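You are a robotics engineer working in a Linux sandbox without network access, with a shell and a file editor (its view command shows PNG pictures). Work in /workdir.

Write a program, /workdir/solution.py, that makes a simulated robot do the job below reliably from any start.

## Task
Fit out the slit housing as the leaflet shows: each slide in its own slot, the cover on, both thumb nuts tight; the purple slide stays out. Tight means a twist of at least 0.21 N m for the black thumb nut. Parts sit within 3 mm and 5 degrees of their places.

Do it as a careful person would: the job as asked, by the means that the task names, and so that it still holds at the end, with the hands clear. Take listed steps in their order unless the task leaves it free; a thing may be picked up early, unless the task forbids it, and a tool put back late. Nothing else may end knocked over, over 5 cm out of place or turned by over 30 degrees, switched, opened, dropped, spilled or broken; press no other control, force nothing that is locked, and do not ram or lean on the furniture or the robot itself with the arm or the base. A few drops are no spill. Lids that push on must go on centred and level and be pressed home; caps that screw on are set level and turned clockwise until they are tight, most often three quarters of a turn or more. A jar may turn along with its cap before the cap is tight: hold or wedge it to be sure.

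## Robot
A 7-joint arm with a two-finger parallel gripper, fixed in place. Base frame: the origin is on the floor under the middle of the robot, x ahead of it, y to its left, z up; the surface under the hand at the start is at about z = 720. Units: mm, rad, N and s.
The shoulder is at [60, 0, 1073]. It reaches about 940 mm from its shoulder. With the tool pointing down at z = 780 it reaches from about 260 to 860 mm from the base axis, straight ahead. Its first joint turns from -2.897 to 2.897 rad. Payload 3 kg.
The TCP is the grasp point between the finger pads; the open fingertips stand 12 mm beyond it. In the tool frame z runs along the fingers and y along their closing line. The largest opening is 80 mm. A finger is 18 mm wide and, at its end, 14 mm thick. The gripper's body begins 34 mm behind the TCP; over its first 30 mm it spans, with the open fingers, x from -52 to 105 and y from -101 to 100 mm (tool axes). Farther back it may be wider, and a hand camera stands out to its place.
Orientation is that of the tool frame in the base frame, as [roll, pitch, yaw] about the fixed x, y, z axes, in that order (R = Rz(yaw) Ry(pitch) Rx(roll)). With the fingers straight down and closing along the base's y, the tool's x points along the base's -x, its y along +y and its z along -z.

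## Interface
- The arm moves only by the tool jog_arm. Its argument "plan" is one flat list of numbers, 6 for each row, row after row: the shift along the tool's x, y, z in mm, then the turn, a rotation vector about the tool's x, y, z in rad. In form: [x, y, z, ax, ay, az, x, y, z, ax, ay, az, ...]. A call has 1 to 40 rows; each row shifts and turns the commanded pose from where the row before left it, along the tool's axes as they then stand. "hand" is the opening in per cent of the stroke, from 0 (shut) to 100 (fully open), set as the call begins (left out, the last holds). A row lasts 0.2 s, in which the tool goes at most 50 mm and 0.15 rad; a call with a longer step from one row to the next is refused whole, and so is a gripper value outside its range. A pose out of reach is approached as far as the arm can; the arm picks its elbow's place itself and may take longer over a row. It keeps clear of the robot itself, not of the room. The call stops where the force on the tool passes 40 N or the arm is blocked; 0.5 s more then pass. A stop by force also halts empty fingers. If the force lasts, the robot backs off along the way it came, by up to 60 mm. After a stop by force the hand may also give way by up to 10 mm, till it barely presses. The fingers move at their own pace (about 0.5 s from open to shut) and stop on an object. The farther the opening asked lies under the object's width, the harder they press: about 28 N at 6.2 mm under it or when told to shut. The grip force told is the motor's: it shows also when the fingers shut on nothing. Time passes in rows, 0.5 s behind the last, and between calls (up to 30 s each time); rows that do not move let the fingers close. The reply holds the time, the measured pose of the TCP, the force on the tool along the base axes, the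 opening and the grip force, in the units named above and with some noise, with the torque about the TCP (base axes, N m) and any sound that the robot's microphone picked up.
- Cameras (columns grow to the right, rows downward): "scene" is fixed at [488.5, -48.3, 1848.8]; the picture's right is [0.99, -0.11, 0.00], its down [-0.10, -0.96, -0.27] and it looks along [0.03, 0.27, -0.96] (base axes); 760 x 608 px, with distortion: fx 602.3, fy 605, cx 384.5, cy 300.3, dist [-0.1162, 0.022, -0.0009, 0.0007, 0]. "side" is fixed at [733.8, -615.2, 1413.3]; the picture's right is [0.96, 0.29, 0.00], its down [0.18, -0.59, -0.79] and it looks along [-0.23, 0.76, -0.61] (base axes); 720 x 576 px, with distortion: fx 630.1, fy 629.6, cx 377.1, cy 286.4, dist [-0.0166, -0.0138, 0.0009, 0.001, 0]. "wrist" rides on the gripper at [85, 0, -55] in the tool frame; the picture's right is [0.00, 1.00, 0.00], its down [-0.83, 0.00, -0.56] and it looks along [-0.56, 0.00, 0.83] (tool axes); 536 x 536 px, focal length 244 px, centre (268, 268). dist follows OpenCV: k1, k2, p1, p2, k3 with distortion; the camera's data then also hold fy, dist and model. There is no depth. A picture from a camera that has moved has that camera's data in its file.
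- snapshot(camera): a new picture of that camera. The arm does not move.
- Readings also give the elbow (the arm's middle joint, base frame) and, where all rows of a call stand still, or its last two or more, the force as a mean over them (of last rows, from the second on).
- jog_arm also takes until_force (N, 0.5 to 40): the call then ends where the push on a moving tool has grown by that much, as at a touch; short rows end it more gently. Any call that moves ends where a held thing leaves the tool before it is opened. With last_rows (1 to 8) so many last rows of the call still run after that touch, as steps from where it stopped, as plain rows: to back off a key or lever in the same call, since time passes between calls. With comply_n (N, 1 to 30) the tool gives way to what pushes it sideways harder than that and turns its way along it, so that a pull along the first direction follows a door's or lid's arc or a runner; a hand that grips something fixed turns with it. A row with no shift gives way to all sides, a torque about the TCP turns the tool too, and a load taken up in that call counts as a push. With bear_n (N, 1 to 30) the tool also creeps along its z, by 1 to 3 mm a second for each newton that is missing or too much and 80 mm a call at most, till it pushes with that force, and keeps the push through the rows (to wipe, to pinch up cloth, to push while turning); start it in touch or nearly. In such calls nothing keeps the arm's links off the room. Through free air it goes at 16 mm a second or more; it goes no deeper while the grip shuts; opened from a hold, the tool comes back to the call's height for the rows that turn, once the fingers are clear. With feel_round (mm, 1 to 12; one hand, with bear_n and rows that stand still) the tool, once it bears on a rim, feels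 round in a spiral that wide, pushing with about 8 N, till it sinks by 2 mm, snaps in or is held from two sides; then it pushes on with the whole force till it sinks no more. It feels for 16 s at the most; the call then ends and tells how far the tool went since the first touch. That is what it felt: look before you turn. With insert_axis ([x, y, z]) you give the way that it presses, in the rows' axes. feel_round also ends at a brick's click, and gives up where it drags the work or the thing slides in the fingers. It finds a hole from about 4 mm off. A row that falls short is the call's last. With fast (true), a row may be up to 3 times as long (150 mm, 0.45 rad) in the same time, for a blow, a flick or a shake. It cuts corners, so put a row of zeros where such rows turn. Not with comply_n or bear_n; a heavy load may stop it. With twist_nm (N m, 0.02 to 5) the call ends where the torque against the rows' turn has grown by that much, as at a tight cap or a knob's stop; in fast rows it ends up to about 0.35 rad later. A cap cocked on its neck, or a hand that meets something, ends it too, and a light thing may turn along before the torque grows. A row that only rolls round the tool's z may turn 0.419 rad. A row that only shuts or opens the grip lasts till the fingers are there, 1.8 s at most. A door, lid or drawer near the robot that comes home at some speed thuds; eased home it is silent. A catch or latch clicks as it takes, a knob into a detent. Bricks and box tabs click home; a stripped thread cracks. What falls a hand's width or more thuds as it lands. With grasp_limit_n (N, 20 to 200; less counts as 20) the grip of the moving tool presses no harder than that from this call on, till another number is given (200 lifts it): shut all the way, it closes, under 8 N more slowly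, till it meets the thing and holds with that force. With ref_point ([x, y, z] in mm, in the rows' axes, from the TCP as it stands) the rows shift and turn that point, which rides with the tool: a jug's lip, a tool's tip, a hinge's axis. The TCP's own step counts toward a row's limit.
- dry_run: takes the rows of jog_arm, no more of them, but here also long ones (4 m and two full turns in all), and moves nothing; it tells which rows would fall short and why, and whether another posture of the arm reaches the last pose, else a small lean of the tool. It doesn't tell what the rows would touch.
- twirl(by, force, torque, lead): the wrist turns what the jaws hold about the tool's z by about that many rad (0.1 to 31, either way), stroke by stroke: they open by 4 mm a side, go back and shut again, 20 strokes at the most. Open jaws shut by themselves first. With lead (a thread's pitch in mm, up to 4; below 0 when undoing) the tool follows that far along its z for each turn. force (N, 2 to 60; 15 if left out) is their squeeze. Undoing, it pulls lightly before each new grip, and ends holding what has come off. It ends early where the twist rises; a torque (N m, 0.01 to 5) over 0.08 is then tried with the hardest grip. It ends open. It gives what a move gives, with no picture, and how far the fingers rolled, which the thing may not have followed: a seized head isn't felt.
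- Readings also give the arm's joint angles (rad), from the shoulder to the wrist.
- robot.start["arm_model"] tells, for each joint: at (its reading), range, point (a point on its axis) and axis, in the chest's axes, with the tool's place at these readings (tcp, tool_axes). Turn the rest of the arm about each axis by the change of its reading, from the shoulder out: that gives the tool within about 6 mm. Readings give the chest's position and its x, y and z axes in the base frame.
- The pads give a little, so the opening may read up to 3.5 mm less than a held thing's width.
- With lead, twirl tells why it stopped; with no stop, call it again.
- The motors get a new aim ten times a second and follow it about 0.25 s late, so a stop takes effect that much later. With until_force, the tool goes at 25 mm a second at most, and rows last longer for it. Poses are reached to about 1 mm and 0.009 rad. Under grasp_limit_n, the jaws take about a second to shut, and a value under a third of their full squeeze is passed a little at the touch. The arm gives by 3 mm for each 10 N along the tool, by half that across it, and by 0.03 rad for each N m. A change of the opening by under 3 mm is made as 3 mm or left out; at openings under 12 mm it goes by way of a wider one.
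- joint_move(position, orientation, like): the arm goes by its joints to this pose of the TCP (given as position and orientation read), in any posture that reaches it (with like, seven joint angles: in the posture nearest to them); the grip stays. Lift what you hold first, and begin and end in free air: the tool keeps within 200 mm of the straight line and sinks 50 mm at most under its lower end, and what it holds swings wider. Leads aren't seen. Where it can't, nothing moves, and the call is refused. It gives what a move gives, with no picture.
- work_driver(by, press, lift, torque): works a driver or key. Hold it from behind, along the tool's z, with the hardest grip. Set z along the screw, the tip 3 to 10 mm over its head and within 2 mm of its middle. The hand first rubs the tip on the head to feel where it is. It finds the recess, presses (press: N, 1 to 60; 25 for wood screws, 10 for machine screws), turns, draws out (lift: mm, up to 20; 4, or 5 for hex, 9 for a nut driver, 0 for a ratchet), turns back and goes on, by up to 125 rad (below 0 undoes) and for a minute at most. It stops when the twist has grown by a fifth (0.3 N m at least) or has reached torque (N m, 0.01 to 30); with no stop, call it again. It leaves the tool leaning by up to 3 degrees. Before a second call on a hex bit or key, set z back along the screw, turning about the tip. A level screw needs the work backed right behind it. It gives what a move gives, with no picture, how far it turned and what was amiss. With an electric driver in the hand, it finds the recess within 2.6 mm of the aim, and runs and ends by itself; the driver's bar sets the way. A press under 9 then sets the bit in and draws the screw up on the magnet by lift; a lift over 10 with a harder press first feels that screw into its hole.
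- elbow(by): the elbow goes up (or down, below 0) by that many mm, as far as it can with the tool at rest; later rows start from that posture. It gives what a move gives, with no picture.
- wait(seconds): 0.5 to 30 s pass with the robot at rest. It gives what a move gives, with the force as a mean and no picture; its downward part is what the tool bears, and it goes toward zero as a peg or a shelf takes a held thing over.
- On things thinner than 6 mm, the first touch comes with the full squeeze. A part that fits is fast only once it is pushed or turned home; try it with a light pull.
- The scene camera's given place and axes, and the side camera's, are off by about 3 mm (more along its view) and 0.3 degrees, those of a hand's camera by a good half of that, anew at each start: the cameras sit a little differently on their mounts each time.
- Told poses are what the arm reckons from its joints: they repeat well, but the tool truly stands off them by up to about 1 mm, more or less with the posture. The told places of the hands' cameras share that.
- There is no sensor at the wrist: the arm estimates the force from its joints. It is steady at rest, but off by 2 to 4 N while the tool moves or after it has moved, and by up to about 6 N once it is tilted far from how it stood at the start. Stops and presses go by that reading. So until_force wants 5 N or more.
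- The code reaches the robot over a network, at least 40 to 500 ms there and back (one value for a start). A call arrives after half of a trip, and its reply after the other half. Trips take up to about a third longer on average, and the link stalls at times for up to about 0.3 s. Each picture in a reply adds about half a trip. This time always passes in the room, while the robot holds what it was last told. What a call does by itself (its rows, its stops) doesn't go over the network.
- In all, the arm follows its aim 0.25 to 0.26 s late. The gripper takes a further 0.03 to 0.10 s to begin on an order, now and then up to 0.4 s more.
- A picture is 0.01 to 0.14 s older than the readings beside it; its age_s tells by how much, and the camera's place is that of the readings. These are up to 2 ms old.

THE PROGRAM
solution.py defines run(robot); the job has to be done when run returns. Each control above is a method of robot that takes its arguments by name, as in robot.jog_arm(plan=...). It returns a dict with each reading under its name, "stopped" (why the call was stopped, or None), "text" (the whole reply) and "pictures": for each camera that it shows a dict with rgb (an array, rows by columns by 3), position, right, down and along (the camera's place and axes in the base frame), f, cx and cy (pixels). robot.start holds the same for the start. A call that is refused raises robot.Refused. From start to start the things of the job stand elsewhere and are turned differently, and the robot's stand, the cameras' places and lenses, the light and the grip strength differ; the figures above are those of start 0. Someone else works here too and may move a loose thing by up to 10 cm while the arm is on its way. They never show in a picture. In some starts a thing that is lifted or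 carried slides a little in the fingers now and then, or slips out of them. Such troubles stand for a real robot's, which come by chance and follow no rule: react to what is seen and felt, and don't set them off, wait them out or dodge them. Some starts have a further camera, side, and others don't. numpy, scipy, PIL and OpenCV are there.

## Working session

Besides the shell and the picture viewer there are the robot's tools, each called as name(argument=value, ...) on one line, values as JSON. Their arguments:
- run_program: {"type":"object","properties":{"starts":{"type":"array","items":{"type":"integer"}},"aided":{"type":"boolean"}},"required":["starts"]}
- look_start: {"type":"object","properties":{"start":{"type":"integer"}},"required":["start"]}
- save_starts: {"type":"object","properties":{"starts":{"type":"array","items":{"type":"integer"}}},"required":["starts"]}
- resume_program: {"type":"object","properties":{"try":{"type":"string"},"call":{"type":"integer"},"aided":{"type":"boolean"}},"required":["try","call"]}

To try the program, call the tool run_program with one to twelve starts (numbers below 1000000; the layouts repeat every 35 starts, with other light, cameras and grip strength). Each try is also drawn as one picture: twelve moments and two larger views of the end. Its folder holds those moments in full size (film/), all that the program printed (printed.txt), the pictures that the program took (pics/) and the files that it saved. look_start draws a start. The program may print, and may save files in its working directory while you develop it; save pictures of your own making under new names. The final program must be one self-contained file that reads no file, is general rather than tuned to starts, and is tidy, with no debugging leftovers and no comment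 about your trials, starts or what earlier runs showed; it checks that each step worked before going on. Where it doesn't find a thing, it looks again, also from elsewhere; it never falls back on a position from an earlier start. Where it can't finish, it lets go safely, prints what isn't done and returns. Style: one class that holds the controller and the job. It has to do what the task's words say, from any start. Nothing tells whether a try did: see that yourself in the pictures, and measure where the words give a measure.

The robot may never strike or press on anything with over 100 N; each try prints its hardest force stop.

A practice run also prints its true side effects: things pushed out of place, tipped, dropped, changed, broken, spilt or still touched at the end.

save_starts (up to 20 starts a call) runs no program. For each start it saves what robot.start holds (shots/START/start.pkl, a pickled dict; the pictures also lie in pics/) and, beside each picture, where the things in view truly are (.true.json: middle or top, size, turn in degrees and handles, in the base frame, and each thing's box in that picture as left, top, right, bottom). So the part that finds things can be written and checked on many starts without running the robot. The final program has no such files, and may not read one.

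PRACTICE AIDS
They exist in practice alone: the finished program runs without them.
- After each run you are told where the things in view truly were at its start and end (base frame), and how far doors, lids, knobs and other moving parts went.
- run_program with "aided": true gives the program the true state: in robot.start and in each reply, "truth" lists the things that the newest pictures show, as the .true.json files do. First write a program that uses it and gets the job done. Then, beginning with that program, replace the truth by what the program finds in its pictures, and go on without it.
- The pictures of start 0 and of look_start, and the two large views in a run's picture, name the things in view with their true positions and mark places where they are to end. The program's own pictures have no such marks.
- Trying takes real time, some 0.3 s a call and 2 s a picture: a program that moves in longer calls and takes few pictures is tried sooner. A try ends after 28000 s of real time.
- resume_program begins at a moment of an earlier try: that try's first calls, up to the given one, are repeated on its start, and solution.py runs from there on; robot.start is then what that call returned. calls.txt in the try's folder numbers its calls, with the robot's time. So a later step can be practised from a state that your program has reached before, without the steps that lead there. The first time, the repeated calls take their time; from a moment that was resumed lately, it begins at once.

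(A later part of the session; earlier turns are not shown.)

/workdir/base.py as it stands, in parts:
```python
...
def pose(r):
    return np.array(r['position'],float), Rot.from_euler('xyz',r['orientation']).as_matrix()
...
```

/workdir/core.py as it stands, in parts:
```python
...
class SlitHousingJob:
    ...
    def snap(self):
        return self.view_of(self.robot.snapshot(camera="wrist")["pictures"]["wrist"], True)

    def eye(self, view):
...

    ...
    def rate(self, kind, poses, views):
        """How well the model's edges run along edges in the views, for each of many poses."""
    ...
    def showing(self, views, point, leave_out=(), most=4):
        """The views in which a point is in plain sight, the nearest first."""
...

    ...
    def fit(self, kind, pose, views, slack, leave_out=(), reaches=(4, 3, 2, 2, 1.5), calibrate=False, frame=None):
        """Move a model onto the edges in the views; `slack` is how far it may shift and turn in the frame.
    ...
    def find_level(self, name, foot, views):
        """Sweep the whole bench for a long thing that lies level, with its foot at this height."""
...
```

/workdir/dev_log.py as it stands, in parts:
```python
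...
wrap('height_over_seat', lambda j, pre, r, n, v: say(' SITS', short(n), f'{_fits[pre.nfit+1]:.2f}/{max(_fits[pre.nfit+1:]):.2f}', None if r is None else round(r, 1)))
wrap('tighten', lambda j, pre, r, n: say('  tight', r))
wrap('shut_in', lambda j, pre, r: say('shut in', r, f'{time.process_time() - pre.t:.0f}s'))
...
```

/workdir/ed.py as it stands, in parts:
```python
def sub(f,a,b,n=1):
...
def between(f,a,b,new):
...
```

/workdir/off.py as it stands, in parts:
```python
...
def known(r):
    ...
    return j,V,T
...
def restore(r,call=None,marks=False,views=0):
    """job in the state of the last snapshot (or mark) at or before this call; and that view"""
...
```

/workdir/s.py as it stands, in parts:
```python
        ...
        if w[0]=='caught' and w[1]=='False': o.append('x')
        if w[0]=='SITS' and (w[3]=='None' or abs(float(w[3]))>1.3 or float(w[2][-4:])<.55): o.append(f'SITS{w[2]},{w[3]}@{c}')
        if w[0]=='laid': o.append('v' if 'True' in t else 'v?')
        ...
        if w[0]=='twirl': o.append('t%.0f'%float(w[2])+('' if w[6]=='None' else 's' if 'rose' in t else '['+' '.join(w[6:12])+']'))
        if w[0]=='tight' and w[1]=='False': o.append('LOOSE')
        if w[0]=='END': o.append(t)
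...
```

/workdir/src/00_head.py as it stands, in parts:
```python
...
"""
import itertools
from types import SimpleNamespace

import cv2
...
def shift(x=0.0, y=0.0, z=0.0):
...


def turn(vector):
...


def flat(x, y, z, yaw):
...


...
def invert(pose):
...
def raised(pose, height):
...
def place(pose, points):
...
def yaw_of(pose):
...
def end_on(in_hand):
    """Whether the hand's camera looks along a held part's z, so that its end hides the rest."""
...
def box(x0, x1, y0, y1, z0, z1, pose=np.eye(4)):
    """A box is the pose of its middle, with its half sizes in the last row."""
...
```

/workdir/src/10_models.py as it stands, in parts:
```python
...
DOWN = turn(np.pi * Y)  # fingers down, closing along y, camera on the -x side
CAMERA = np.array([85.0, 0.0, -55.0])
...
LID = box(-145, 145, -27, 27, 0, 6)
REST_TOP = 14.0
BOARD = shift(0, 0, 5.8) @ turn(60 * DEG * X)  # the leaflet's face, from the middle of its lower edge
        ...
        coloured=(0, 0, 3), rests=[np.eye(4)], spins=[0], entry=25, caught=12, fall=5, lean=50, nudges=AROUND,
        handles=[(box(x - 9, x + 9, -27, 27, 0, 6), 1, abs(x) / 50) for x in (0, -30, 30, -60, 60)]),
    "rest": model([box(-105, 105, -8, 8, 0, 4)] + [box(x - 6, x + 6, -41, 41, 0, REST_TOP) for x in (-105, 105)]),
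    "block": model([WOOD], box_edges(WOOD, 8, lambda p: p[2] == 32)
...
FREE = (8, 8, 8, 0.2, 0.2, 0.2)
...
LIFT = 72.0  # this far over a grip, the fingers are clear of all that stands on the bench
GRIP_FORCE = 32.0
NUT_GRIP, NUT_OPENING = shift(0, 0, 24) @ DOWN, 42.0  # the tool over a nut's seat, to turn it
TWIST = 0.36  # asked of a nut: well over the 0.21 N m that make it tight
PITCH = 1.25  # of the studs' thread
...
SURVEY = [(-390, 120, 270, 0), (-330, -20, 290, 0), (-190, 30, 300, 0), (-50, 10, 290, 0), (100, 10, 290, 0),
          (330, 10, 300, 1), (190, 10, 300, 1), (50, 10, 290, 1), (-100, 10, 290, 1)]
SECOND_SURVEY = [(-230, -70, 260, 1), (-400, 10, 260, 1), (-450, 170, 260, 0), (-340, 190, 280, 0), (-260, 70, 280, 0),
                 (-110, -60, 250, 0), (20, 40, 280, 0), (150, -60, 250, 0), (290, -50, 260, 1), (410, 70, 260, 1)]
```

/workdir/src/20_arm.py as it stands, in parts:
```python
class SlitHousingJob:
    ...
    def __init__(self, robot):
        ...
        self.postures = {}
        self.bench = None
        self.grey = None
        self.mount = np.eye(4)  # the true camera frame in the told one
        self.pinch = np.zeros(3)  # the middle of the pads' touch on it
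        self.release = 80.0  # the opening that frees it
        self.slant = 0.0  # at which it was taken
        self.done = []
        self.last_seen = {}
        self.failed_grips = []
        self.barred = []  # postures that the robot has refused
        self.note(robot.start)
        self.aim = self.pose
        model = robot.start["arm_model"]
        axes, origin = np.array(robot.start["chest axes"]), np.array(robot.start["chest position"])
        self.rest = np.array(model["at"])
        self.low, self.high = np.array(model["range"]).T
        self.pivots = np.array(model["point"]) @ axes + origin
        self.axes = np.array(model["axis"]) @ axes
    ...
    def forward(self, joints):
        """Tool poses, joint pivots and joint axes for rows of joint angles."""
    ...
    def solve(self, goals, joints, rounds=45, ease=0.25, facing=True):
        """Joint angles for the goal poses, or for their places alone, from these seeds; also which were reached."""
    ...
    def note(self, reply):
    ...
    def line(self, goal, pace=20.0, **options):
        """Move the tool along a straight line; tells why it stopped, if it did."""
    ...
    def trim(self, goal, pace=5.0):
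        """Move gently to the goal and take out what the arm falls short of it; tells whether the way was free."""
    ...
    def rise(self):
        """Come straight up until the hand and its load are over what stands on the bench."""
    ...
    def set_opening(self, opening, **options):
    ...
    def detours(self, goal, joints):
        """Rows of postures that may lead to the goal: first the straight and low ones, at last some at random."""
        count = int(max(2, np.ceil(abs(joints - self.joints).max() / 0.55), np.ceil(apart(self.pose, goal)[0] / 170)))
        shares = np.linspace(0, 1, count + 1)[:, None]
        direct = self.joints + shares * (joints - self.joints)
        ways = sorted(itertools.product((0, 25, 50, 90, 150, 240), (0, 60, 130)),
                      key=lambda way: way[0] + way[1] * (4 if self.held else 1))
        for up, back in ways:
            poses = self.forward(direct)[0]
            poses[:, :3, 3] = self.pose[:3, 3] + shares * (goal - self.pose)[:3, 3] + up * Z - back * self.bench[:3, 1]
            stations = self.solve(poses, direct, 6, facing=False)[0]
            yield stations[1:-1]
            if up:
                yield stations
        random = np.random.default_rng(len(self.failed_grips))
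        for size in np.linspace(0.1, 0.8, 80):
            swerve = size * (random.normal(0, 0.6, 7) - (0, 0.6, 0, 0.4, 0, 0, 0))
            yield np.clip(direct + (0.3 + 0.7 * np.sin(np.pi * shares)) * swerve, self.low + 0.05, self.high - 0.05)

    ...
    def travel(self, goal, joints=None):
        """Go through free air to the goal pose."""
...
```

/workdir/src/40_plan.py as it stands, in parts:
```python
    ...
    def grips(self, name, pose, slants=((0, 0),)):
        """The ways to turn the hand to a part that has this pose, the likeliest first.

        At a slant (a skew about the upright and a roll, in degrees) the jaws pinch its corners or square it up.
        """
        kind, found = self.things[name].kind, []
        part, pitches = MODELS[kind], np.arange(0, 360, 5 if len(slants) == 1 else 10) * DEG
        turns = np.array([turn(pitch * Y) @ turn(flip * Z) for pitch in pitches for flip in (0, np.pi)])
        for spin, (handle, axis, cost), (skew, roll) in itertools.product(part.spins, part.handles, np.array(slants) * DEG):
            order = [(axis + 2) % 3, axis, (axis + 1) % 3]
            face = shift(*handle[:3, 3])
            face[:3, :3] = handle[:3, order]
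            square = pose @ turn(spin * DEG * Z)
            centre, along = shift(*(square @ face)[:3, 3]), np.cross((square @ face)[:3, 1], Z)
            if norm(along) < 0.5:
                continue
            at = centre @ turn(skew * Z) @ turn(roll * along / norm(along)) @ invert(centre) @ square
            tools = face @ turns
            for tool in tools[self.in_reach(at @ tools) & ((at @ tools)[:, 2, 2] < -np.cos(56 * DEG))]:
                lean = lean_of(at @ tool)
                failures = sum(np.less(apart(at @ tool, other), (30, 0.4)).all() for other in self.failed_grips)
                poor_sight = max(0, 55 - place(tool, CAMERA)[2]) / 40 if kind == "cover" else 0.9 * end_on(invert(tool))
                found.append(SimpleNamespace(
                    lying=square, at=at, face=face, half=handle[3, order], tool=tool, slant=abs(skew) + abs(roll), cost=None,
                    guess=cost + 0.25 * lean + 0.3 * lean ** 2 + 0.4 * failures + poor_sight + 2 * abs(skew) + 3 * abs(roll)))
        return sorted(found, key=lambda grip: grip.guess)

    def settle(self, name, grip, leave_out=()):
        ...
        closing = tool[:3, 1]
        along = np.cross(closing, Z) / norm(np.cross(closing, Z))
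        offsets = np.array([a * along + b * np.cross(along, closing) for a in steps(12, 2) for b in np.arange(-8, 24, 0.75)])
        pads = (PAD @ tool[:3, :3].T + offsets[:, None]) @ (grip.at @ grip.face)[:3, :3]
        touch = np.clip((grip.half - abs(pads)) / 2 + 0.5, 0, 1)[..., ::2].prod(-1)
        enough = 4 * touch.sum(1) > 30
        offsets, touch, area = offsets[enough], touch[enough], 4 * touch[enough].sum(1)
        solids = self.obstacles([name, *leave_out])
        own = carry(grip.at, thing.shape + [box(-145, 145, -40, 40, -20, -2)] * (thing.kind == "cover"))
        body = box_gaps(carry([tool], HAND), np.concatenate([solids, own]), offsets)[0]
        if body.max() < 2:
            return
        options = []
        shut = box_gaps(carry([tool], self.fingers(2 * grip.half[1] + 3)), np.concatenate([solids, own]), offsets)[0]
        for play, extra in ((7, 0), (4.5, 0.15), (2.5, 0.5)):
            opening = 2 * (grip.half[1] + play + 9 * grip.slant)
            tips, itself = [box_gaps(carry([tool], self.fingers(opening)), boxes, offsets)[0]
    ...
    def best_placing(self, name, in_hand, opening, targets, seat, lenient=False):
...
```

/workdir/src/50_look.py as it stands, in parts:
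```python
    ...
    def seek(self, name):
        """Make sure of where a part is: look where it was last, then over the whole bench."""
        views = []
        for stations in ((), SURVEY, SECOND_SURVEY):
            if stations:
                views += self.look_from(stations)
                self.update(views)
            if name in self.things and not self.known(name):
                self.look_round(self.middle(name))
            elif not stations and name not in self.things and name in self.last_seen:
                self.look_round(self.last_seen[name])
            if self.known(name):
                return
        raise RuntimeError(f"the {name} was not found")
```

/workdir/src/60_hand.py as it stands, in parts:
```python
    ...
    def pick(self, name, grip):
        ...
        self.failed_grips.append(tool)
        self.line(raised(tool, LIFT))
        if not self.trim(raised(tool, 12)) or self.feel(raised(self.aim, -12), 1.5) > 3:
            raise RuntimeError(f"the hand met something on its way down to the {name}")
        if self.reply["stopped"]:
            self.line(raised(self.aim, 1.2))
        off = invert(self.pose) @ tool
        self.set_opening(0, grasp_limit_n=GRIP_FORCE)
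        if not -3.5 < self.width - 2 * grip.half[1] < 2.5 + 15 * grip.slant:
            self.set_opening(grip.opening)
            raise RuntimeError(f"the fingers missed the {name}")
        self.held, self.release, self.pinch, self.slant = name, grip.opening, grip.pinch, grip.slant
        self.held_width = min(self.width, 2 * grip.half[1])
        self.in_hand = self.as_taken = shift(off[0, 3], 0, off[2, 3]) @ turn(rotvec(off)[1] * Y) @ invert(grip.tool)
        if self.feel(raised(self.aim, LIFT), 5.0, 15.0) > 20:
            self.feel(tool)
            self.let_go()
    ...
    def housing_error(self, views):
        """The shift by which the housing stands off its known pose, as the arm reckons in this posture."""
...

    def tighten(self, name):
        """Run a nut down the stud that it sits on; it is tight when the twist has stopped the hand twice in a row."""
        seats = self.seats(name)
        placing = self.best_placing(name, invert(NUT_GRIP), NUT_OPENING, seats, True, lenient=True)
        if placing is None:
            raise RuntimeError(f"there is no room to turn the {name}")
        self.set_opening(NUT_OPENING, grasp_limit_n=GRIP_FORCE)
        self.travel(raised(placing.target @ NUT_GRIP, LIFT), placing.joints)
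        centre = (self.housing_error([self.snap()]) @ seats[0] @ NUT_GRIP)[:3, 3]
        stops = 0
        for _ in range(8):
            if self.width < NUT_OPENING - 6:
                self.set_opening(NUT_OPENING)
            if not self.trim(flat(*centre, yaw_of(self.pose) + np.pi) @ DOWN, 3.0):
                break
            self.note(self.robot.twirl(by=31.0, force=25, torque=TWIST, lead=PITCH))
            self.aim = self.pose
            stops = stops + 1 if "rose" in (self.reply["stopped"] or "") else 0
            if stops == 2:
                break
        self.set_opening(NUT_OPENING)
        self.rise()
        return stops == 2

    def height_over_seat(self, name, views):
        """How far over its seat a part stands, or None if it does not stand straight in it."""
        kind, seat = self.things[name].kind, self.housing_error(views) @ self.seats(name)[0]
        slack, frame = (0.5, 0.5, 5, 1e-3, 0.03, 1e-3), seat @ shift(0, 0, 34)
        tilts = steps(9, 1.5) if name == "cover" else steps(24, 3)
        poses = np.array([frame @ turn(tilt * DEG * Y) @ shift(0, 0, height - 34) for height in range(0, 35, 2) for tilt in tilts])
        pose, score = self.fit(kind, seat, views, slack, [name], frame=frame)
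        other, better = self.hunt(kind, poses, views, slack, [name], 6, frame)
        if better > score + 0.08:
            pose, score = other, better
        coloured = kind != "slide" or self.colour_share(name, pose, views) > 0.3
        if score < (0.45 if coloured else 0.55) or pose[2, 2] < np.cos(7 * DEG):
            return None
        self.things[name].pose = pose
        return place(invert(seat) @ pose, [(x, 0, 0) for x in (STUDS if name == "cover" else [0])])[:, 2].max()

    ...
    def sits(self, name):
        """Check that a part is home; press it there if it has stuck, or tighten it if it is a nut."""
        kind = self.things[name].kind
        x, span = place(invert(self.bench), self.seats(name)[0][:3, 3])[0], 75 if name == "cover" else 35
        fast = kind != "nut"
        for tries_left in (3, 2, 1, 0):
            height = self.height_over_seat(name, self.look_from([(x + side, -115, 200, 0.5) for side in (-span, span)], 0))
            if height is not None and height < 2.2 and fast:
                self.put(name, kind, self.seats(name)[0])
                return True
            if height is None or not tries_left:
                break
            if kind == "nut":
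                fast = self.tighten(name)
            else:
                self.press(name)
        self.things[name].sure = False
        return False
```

View /workdir/v/a.png

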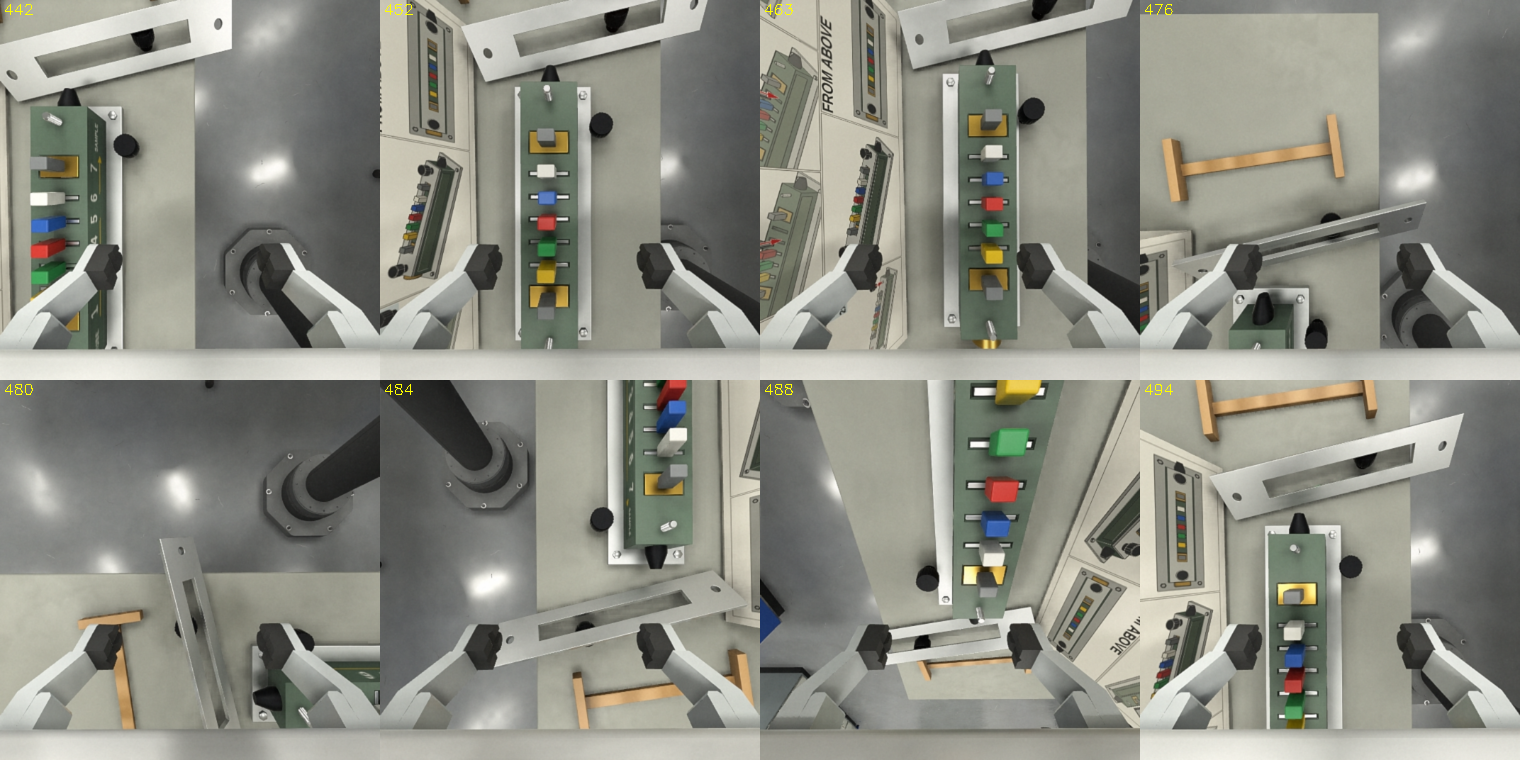

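```bash
cd /workdir && cp solution.py v/solution_keep.py && sed -n 586,591p runs/019_start12/calls.txt && cat > solution.py <<'E'
def run(robot):
    print('at', robot.start['position'], robot.start['joint angles'], robot.start['ft_force'])
    for i in range(2):
        r = robot.twirl(by=31.0, force=25, torque=0.36, lead=1.25)
        print(r['position'], r['joint angles'], r['ft_force'], r['wrist_torque'], r['width'], r['fingers rolled'], r['stopped'])
        print([(t['centre'], t['yaw'], t['tilt']) for t in r.get('truth', []) if 'nut' in t['name']])
        if i == 0: print(r['text'][-500:])
E
```

```text
586 1140.7 s jog_arm
587 1141.5 s jog_arm
588 1142.4 s jog_arm
589 1143.2 s jog_arm
590 1168.4 s twirl
591 1169.9 s jog_arm
```

resume_program(try="019_start12", call=589, aided=true)

```text
start 12: the program ran to its end; ended at 1182 s after 2 calls; force stops 2, the hardest at 40 N; side effects: none; picture: runs/020_start12/film.png
truly, at the start (base frame, mm): yellow attenuator slide middle [420.0, -193.0, 728.0], turned -159.0 degrees; green nickel filter slide middle [718.0, 168.0, 725.0], turned -100.0 degrees; red divergence slit slide middle [621.0, 201.0, 725.0], turned -42.0 degrees; blue beam mask slide middle [550.0, 294.0, 725.0], turned 152.0 degrees; white scatter slit slide middle [624.0, 113.0, 725.0], turned -162.0 degrees; brass foil cassette middle [402.0, -143.0, 749.0], turned -12.0 degrees; brass foil cassette middle [397.0, 164.0, 749.0], turned 154.0 degrees; slotted cover middle [531.0, -555.0, 737.0], turned 0.0 degrees; black thumb nut middle [491.0, -374.0, 733.0], turned -117.0 degrees; black thumb nut middle [489.0, -479.0, 733.0], turned -96.0 degrees; purple pinhole slide middle [495.0, 141.0, 759.0], turned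 -90.0 degrees; slide block middle [495.0, 125.0, 736.0], turned -90.0 degrees; leaflet middle [677.0, -185.0, 853.0], turned -89.0 degrees
truly, at the end (base frame, mm): yellow attenuator slide middle [495.0, -132.0, 766.0], turned 90.0 degrees; green nickel filter slide middle [495.0, -156.0, 766.0], turned 90.0 degrees; red divergence slit slide middle [496.0, -180.0, 766.0], turned 90.0 degrees; blue beam mask slide middle [495.0, -204.0, 766.0], turned 90.0 degrees; white scatter slit slide middle [496.0, -228.0, 766.0], turned 90.0 degrees; brass foil cassette middle [495.0, -261.0, 766.0], turned 90.0 degrees; brass foil cassette middle [496.0, -99.0, 766.0], turned 90.0 degrees; slotted cover middle [495.0, -180.0, 773.0], turned 90.0 degrees; black thumb nut middle [495.0, -52.0, 789.0], turned -49.0 degrees; black thumb nut middle [495.0, -308.0, 794.0], turned -48.0 degrees; leaflet middle [677.0, -185.0, 853.0], turned -89.0 degrees; cover rest middle [531.0, -556.0, 727.0], turned -90.0 degrees; slide block middle [495.0, 125.0, 736.0], turned -90.0 degrees
at [494.6, -306.9, 798.8] [-0.607, 0.449, -0.005, 2.272, -0.003, 0.419, -2.18] [-1.4, -0.2, 1.0]
[494.1, -308.4, 797.6] [-0.438, 0.457, -0.161, 2.272, 0.176, 0.414, -0.92] [0.9, 0.6, -1.2] [-0.08, 0.13, -0.02] 28.1 7.679 the force on the tool passed its limit at 40 N (the readings are from after the stop); the commanded pose is now the measured one
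[([495.0, -52.0, 789.0], -49.0, 0), ([495.0, -308.0, 795.0], 132.0, 0)]

ft_force: [0.9, 0.6, -1.2]
wrist_torque: [-0.08, 0.13, -0.02]
width: 28.1
gripper_force: 17.4
joint angles: [-0.438, 0.457, -0.161, 2.272, 0.176, 0.414, -0.92]
elbow: [246.9, -102.0, 1321.1]
chest position: [-0.0, 0.2, 1073.0]
chest axes: [[1.0, 0.0, 0.0], [0.0, 1.0, 0.0], [0.0, 0.0, 1.0]]
stops so far: 1, the hardest at 40 N
stopped: the force on the tool passed its limit at 40 N (the readings are from after the stop); the commanded pose is now the measured one
fingers rolled: 7.679
strokes: 3
[494.0, -308.4, 797.4] [-0.473, 0.456, -0.129, 2.274, 0.145, 0.41, -0.897] [0.9, 0.3, -0.3] [-0.01, 0.16, -0.06] 28.1 3.142 the force on the tool passed its limit at 40 N (the readings are from after the stop); the commanded pose is now the measured one
[([495.0, -52.0, 789.0], -49.0, 0), ([495.0, -308.0, 794.0], -48.0, 0)]
```

```bash
cd /workdir && ls runs | tail -3 && cat > solution.py <<'E'
def run(robot):
    for i in range(5):
        r = robot.twirl(by=31.0, force=15, torque=0.36, lead=1.25)
        print(r['position'], r['joint angles'][6], r['ft_force'], r['width'], r['fingers rolled'], r['strokes'], (r['stopped'] or '')[:40],
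              [(t['centre'][2], t['yaw']) for t in r.get('truth', []) if 'nut' in t['name']][-1:])
        robot.jog_arm(plan=[0, 0, r['position'][2] - 799, 0, 0, 0], hand=52)
E
```

```text
019_start5
019_start8
020_start12
```

resume_program(try="019_start12", call=589, aided=true)

```text
start 12: the program ran to its end; ended at 1419 s after 10 calls; force stops 0; side effects: none; picture: runs/021_start12/film.png
truly, at the start (base frame, mm): yellow attenuator slide middle [420.0, -193.0, 728.0], turned -159.0 degrees; green nickel filter slide middle [718.0, 168.0, 725.0], turned -100.0 degrees; red divergence slit slide middle [621.0, 201.0, 725.0], turned -42.0 degrees; blue beam mask slide middle [550.0, 294.0, 725.0], turned 152.0 degrees; white scatter slit slide middle [624.0, 113.0, 725.0], turned -162.0 degrees; brass foil cassette middle [402.0, -143.0, 749.0], turned -12.0 degrees; brass foil cassette middle [397.0, 164.0, 749.0], turned 154.0 degrees; slotted cover middle [531.0, -555.0, 737.0], turned 0.0 degrees; black thumb nut middle [491.0, -374.0, 733.0], turned -117.0 degrees; black thumb nut middle [489.0, -479.0, 733.0], turned -96.0 degrees; purple pinhole slide middle [495.0, 141.0, 759.0], turned -90.0 degrees; slide block middle [495.0, 125.0, 736.0], turned -90.0 degrees; leaflet middle [677.0, -185.0, 853.0], turned -89.0 degrees
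truly, at the end (base frame, mm): yellow attenuator slide middle [495.0, -132.0, 766.0], turned 90.0 degrees; green nickel filter slide middle [495.0, -156.0, 766.0], turned 90.0 degrees; red divergence slit slide middle [496.0, -180.0, 766.0], turned 90.0 degrees; white scatter slit slide middle [496.0, -228.0, 766.0], turned 90.0 degrees; brass foil cassette middle [494.0, -261.0, 766.0], turned 90.0 degrees; brass foil cassette middle [496.0, -99.0, 766.0], turned 90.0 degrees; slotted cover middle [495.0, -180.0, 773.0], turned 90.0 degrees; black thumb nut middle [495.0, -52.0, 789.0], turned -49.0 degrees; black thumb nut middle [495.0, -308.0, 789.0], turned -163.0 degrees; leaflet middle [677.0, -185.0, 853.0], turned -89.0 degrees; cover rest middle [531.0, -556.0, 727.0], turned -90.0 degrees; slide block middle [495.0, 125.0, 736.0], turned -90.0 degrees
[493.7, -307.6, 794.8] 1.864 [0.5, 0.1, 0.3] 43.9 20.246 7  [(793.0, 131.0)]
[494.7, -308.3, 797.9] 1.897 [-0.3, -1.0, -0.4] 43.2 15.708 6  [(789.0, -45.0)]
[494.5, -308.4, 800.4] -1.765 [0.3, -1.6, -0.6] 42.6 4.869 6 the twist at the wrist rose to the torqu [(789.0, -161.0)]
[504.2, -306.1, 805.5] 2.011 [0.2, -0.3, -0.5] 42.1 16.773 9  [(789.0, -163.0)]
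[515.7, -316.0, 795.7] -0.339 [-0.8, -1.7, 0.1] 0.5 0.0 0 the grip shut on nothing [(789.0, -163.0)]
```

```bash
cd /workdir && export OMP_NUM_THREADS=1 OPENBLAS_NUM_THREADS=1 && python3 - <<'E'
from ed import *
between('60_hand.py','    def tighten','    def height_over_seat','''    def tighten(self, name, height):
        """Run a nut down the stud on which it sits at this height; tells whether it came tight."""
        seats = self.seats(name)
        placing = self.best_placing(name, invert(NUT_GRIP), NUT_OPENING, seats, True, lenient=True)
        if placing is None:
            raise RuntimeError(f"there is no room to turn the {name}")
        self.set_opening(NUT_OPENING, grasp_limit_n=NUT_FORCE)
        self.travel(raised(placing.target @ NUT_GRIP, LIFT), placing.joints)
        centre = (self.housing_error([self.snap()]) @ seats[0] @ NUT_GRIP)[:3, 3]
        left, tight = 2 * np.pi * (height + 1) / PITCH, False
        for _ in range(8):
            self.round_nut(centre)
            self.note(self.robot.twirl(by=float(np.clip(left, 5, 31)), force=15, torque=TWIST, lead=PITCH))
            self.aim = self.pose
            left -= self.reply["fingers rolled"]
            if tight := bool(self.reply["stopped"] or left < 1) and self.resists(centre):
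                break
        self.set_opening(NUT_OPENING)
        self.rise()
        return tight

    def round_nut(self, centre):
        """Set the open fingers upright round a nut, with room in the wrist to turn it."""
        if self.width < NUT_OPENING - 5:
            self.set_opening(NUT_OPENING)
        back = max(0, self.joints[6] + 1 - self.high[6])
        if not self.trim(flat(*centre, yaw_of(self.pose) + np.pi + back) @ DOWN, 4.0):
            raise RuntimeError("the fingers met something beside the nut")

    def resists(self, centre):
        """Whether the nut stops a slow turn by its twist; if so, it is turned on until the pads slip."""
        self.round_nut(centre)
        self.line(self.aim @ turn(0.1 * Z), 2.0)
        self.set_opening(0)
        if self.width < 20 or not self.line(self.aim @ turn(0.4 * Z), 1.0, twist_nm=TWIST):
            return False
        self.line(self.aim @ turn(0.25 * Z), 2.0)
        return True

''')
sub('60_hand.py','fast = self.tighten(name)','fast = self.tighten(name, height)')
sub('10_models.py','''NUT_GRIP, NUT_OPENING = shift(0, 0, 24) @ DOWN, 42.0  # the tool over a nut's seat, to turn it
TWIST = 0.36  # asked of a nut: well over the 0.21 N m that make it tight''','''NUT_GRIP, NUT_OPENING = shift(0, 0, 25) @ DOWN, 42.0  # the tool over a nut's seat, to turn it
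NUT_FORCE = 28.0  # with this grip the pads slip on a nut at about 0.4 N m
TWIST = 0.27  # asked of a nut, which is tight from 0.21 N m on''')
sub('60_hand.py','2.5 + 15 * grip.slant','2.5 + 20 * grip.slant')
# routes: move first or turn first
sub('20_arm.py','''        ways = sorted(itertools.product((0, 25, 50, 90, 150, 240), (0, 60, 130)),
                      key=lambda way: way[0] + way[1] * (4 if self.held else 1))
        for up, back in ways:
            poses = self.forward(direct)[0]
            poses[:, :3, 3] = self.pose[:3, 3] + shares * (goal - self.pose)[:3, 3] + up * Z - back * self.bench[:3, 1]
''','''        ways = sorted(itertools.product((0, 25, 50, 90, 150, 240), (0, 60, 130), (0, -1, 1)),
                      key=lambda way: way[0] + way[1] * (4 if self.held else 1) + 20 * abs(way[2]))
        for up, back, lag in ways:  # with a lag, the tool moves mostly before it turns, or mostly after
            poses, progress = self.forward(direct)[0], np.clip((1 + abs(lag)) * shares - max(0, lag), 0, 1)
            poses[:, :3, 3] = self.pose[:3, 3] + progress * (goal - self.pose)[:3, 3] + up * Z - back * self.bench[:3, 1]
''')
sub('20_arm.py','self.solve(poses, direct, 6, facing=False)','self.solve(poses, direct, 8, facing=False)')
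# seek escalation
sub('20_arm.py','''        self.last_seen = {}
''','''        self.last_seen = {}
        self.searches = Counter()
''')
sub('00_head.py','import itertools\n','import itertools\nfrom collections import Counter\n')
sub('50_look.py','''        """Make sure of where a part is: look where it was last, then over the whole bench."""
        views = []
        for stations in ((), SURVEY, SECOND_SURVEY):
''','''        """Make sure of where a part is: look where it was last, then over the whole bench; each third time, begin there."""
        if self.known(name):
            return
        views = []
        self.searches[name] += 1
        for stations in ((), SURVEY, SECOND_SURVEY)[self.searches[name] % 3 == 0:]:
''')
# the cover on its edge
sub('10_models.py','''        handles=[(box(x - 9, x + 9, -27, 27, 0, 6), 1, abs(x) / 50) for x in (0, -30, 30, -60, 60)]),''','''        handles=[(box(x - 9, x + 9, -27, 27, 0, 6), 1, abs(x) / 50) for x in (0, -30, 30, -60, 60)]
        + [(box(x - 9, x + 9, y - 8, y + 8, 0, 6), 2, 1.5 + abs(x) / 50) for x in (0, -45, 45) for y in (-19, 19)]),''')
sub('40_plan.py','[box(-145, 145, -40, 40, -20, -2)] * (thing.kind == "cover"))','[UNDER_LID] * (thing.kind == "cover" and grip.half[1] > 20))')
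sub('10_models.py','REST_TOP = 14.0','UNDER_LID = box(-145, 145, -40, 40, -20, -2)  # fingers that reach down here would meet the housing\nREST_TOP = 14.0')
sub('40_plan.py','''poor_sight = max(0, 55 - place(tool, CAMERA)[2]) / 40 if kind == "cover" else 0.9 * end_on(invert(tool))''','''poor_sight = (max(0, 55 - abs(place(tool, CAMERA)[2])) / 40 if kind == "cover"
                              else 0.9 * end_on(invert(tool)))''')
E
sed -i "s/^wrap('tighten', lambda j, pre, r, n: say('  tight', r))/wrap('tighten', lambda j, pre, r, *a: say('  tight', r))\nwrap('resists', lambda j, pre, r, *a: say('  resists', r, j.reply['wrist_torque'][2]))/" dev_log.py
python3 - <<'E'
s=open('/workdir/s.py').read()
s=s.replace("        if w[0]=='tight'","        if w[0]=='resists': o.append('R' if w[1]=='True' else 'r')\n        if w[0]=='tight'")
s=s.replace("if w[0]=='SITS' and (","if w[0]=='SITS' and not (w[1][1:]=='nut' and w[3]!='None' and 5.5<float(w[3])<8.5) and (")
open('/workdir/s.py','w').write(s)
E
sh build.sh; cat > t16.py <<'E'
from off import *
import time,copy
r='019_start11'
def soften(views,s): return [SimpleNamespace(**{**vars(v),'grain':cv2.GaussianBlur(v.grain,(0,0),s)}) for v in views]
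def evolve(j,kind,pose,views,size,seed=0):
    R=np.random.default_rng(seed); size=np.array(size,float); poses=pose[None]
    for k,(s,scale) in enumerate([(3,1),(3,.5),(3,.3),(2,.2),(2,.12),(1,.08),(1,.05),(.3,.03)]):
        n=3000 if k==0 else 1200
        d=R.normal(size=(n,6))*size*scale; M=np.tile(np.eye(4),(n,1,1)); M[:,:3,:3]=Rotation.from_rotvec(d[:,3:]*[0,1,1]).as_matrix()@Rotation.from_rotvec(d[:,3:]*[1,0,0]).as_matrix(); M[:,:3,3]=d[:,:3]
        P=np.concatenate([poses,poses[R.integers(len(poses),size=n)]@M])
        poses=P[np.argsort(-j.rate(kind,P,soften(views,s)))[:30]]
    return poses
for calls in ((442,445,448),(476,480,484),(494,497,500),(452,463,476,480,484,494)):
    V=[restore(r,c)[1] for c in calls]; j,_=restore(r,calls[-1]); j.things.pop('cover',None)
    for foot in (0,30):
        t=time.time(); P,sc=j.find_level('cover',foot,V); o=f"{calls[0]} foot{foot} level {sc:.2f} {place(invert(j.bench),P[:3,3]).round()} |"
        near=j.showing(V,place(P,30*Z),['cover'],4) or V
        for seed in range(3):
            Ps=evolve(j,'cover',P,near,(25,14,18,.6,.12,.05),seed)
            Q,s2=max([j.fit('cover',p,near,FREE,['cover']) for p in Ps[:9:3]],key=lambda f:f[1]); H=invert(j.bench)@Q
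            o+=f" {s2:.2f} {place(H,[0,0,3]).round()} roll{np.degrees(np.arcsin(H[2,1])):.0f}"
        print(o,'%.0fs'%(time.time()-t))
print(place(invert(j.bench),[607,497,741]))
E
python3 t16.py
```

```text
442 foot0 level 0.70 [-16. -22.   0.] | 0.86 [-17.  -9.  -9.] roll47 0.89 [-25. -46. -20.] roll-77 0.88 [-30. -42. -20.] roll-69 2s
442 foot30 level 0.28 [ -9. -48.  30.] | 0.00 [-26. -36. -19.] roll57 0.00 [-37. -34. -22.] roll54 0.56 [-32. -38. -15.] roll55 1s
476 foot0 level 0.26 [234. -52.  -0.] | 0.81 [241. -65.  17.] roll79 0.81 [237. -49.  17.] roll79 0.50 [242. -58.   2.] roll79 2s
476 foot30 level 0.23 [220. -44.  30.] | 0.81 [236. -47.  17.] roll79 0.80 [236. -46.  17.] roll79 0.57 [242. -55.   6.] roll80 2s
494 foot0 level 0.56 [-44. -23.   0.] | 0.78 [ -7. -31. -21.] roll-86 0.00 [  5. -32. -53.] roll-86 0.00 [ -4.  -2. -54.] roll12 2s
494 foot30 level 0.41 [ 6. 62. 30.] | 0.82 [-29.  91.  16.] roll-58 0.82 [-26.  89.  19.] roll-59 0.81 [  1.  56. -16.] roll71 1s
452 foot0 level 0.28 [231. -39.  -0.] | 0.84 [240. -65.  17.] roll78 0.83 [234. -38.  17.] roll79 0.45 [223. -58. -29.] roll-69 2s
452 foot30 level 0.27 [218. -36.  30.] | 0.85 [238. -66.  18.] roll73 0.85 [241. -66.  17.] roll79 0.50 [242. -53.  11.] roll80 2s
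[226.7  -48.01  19.97]
```

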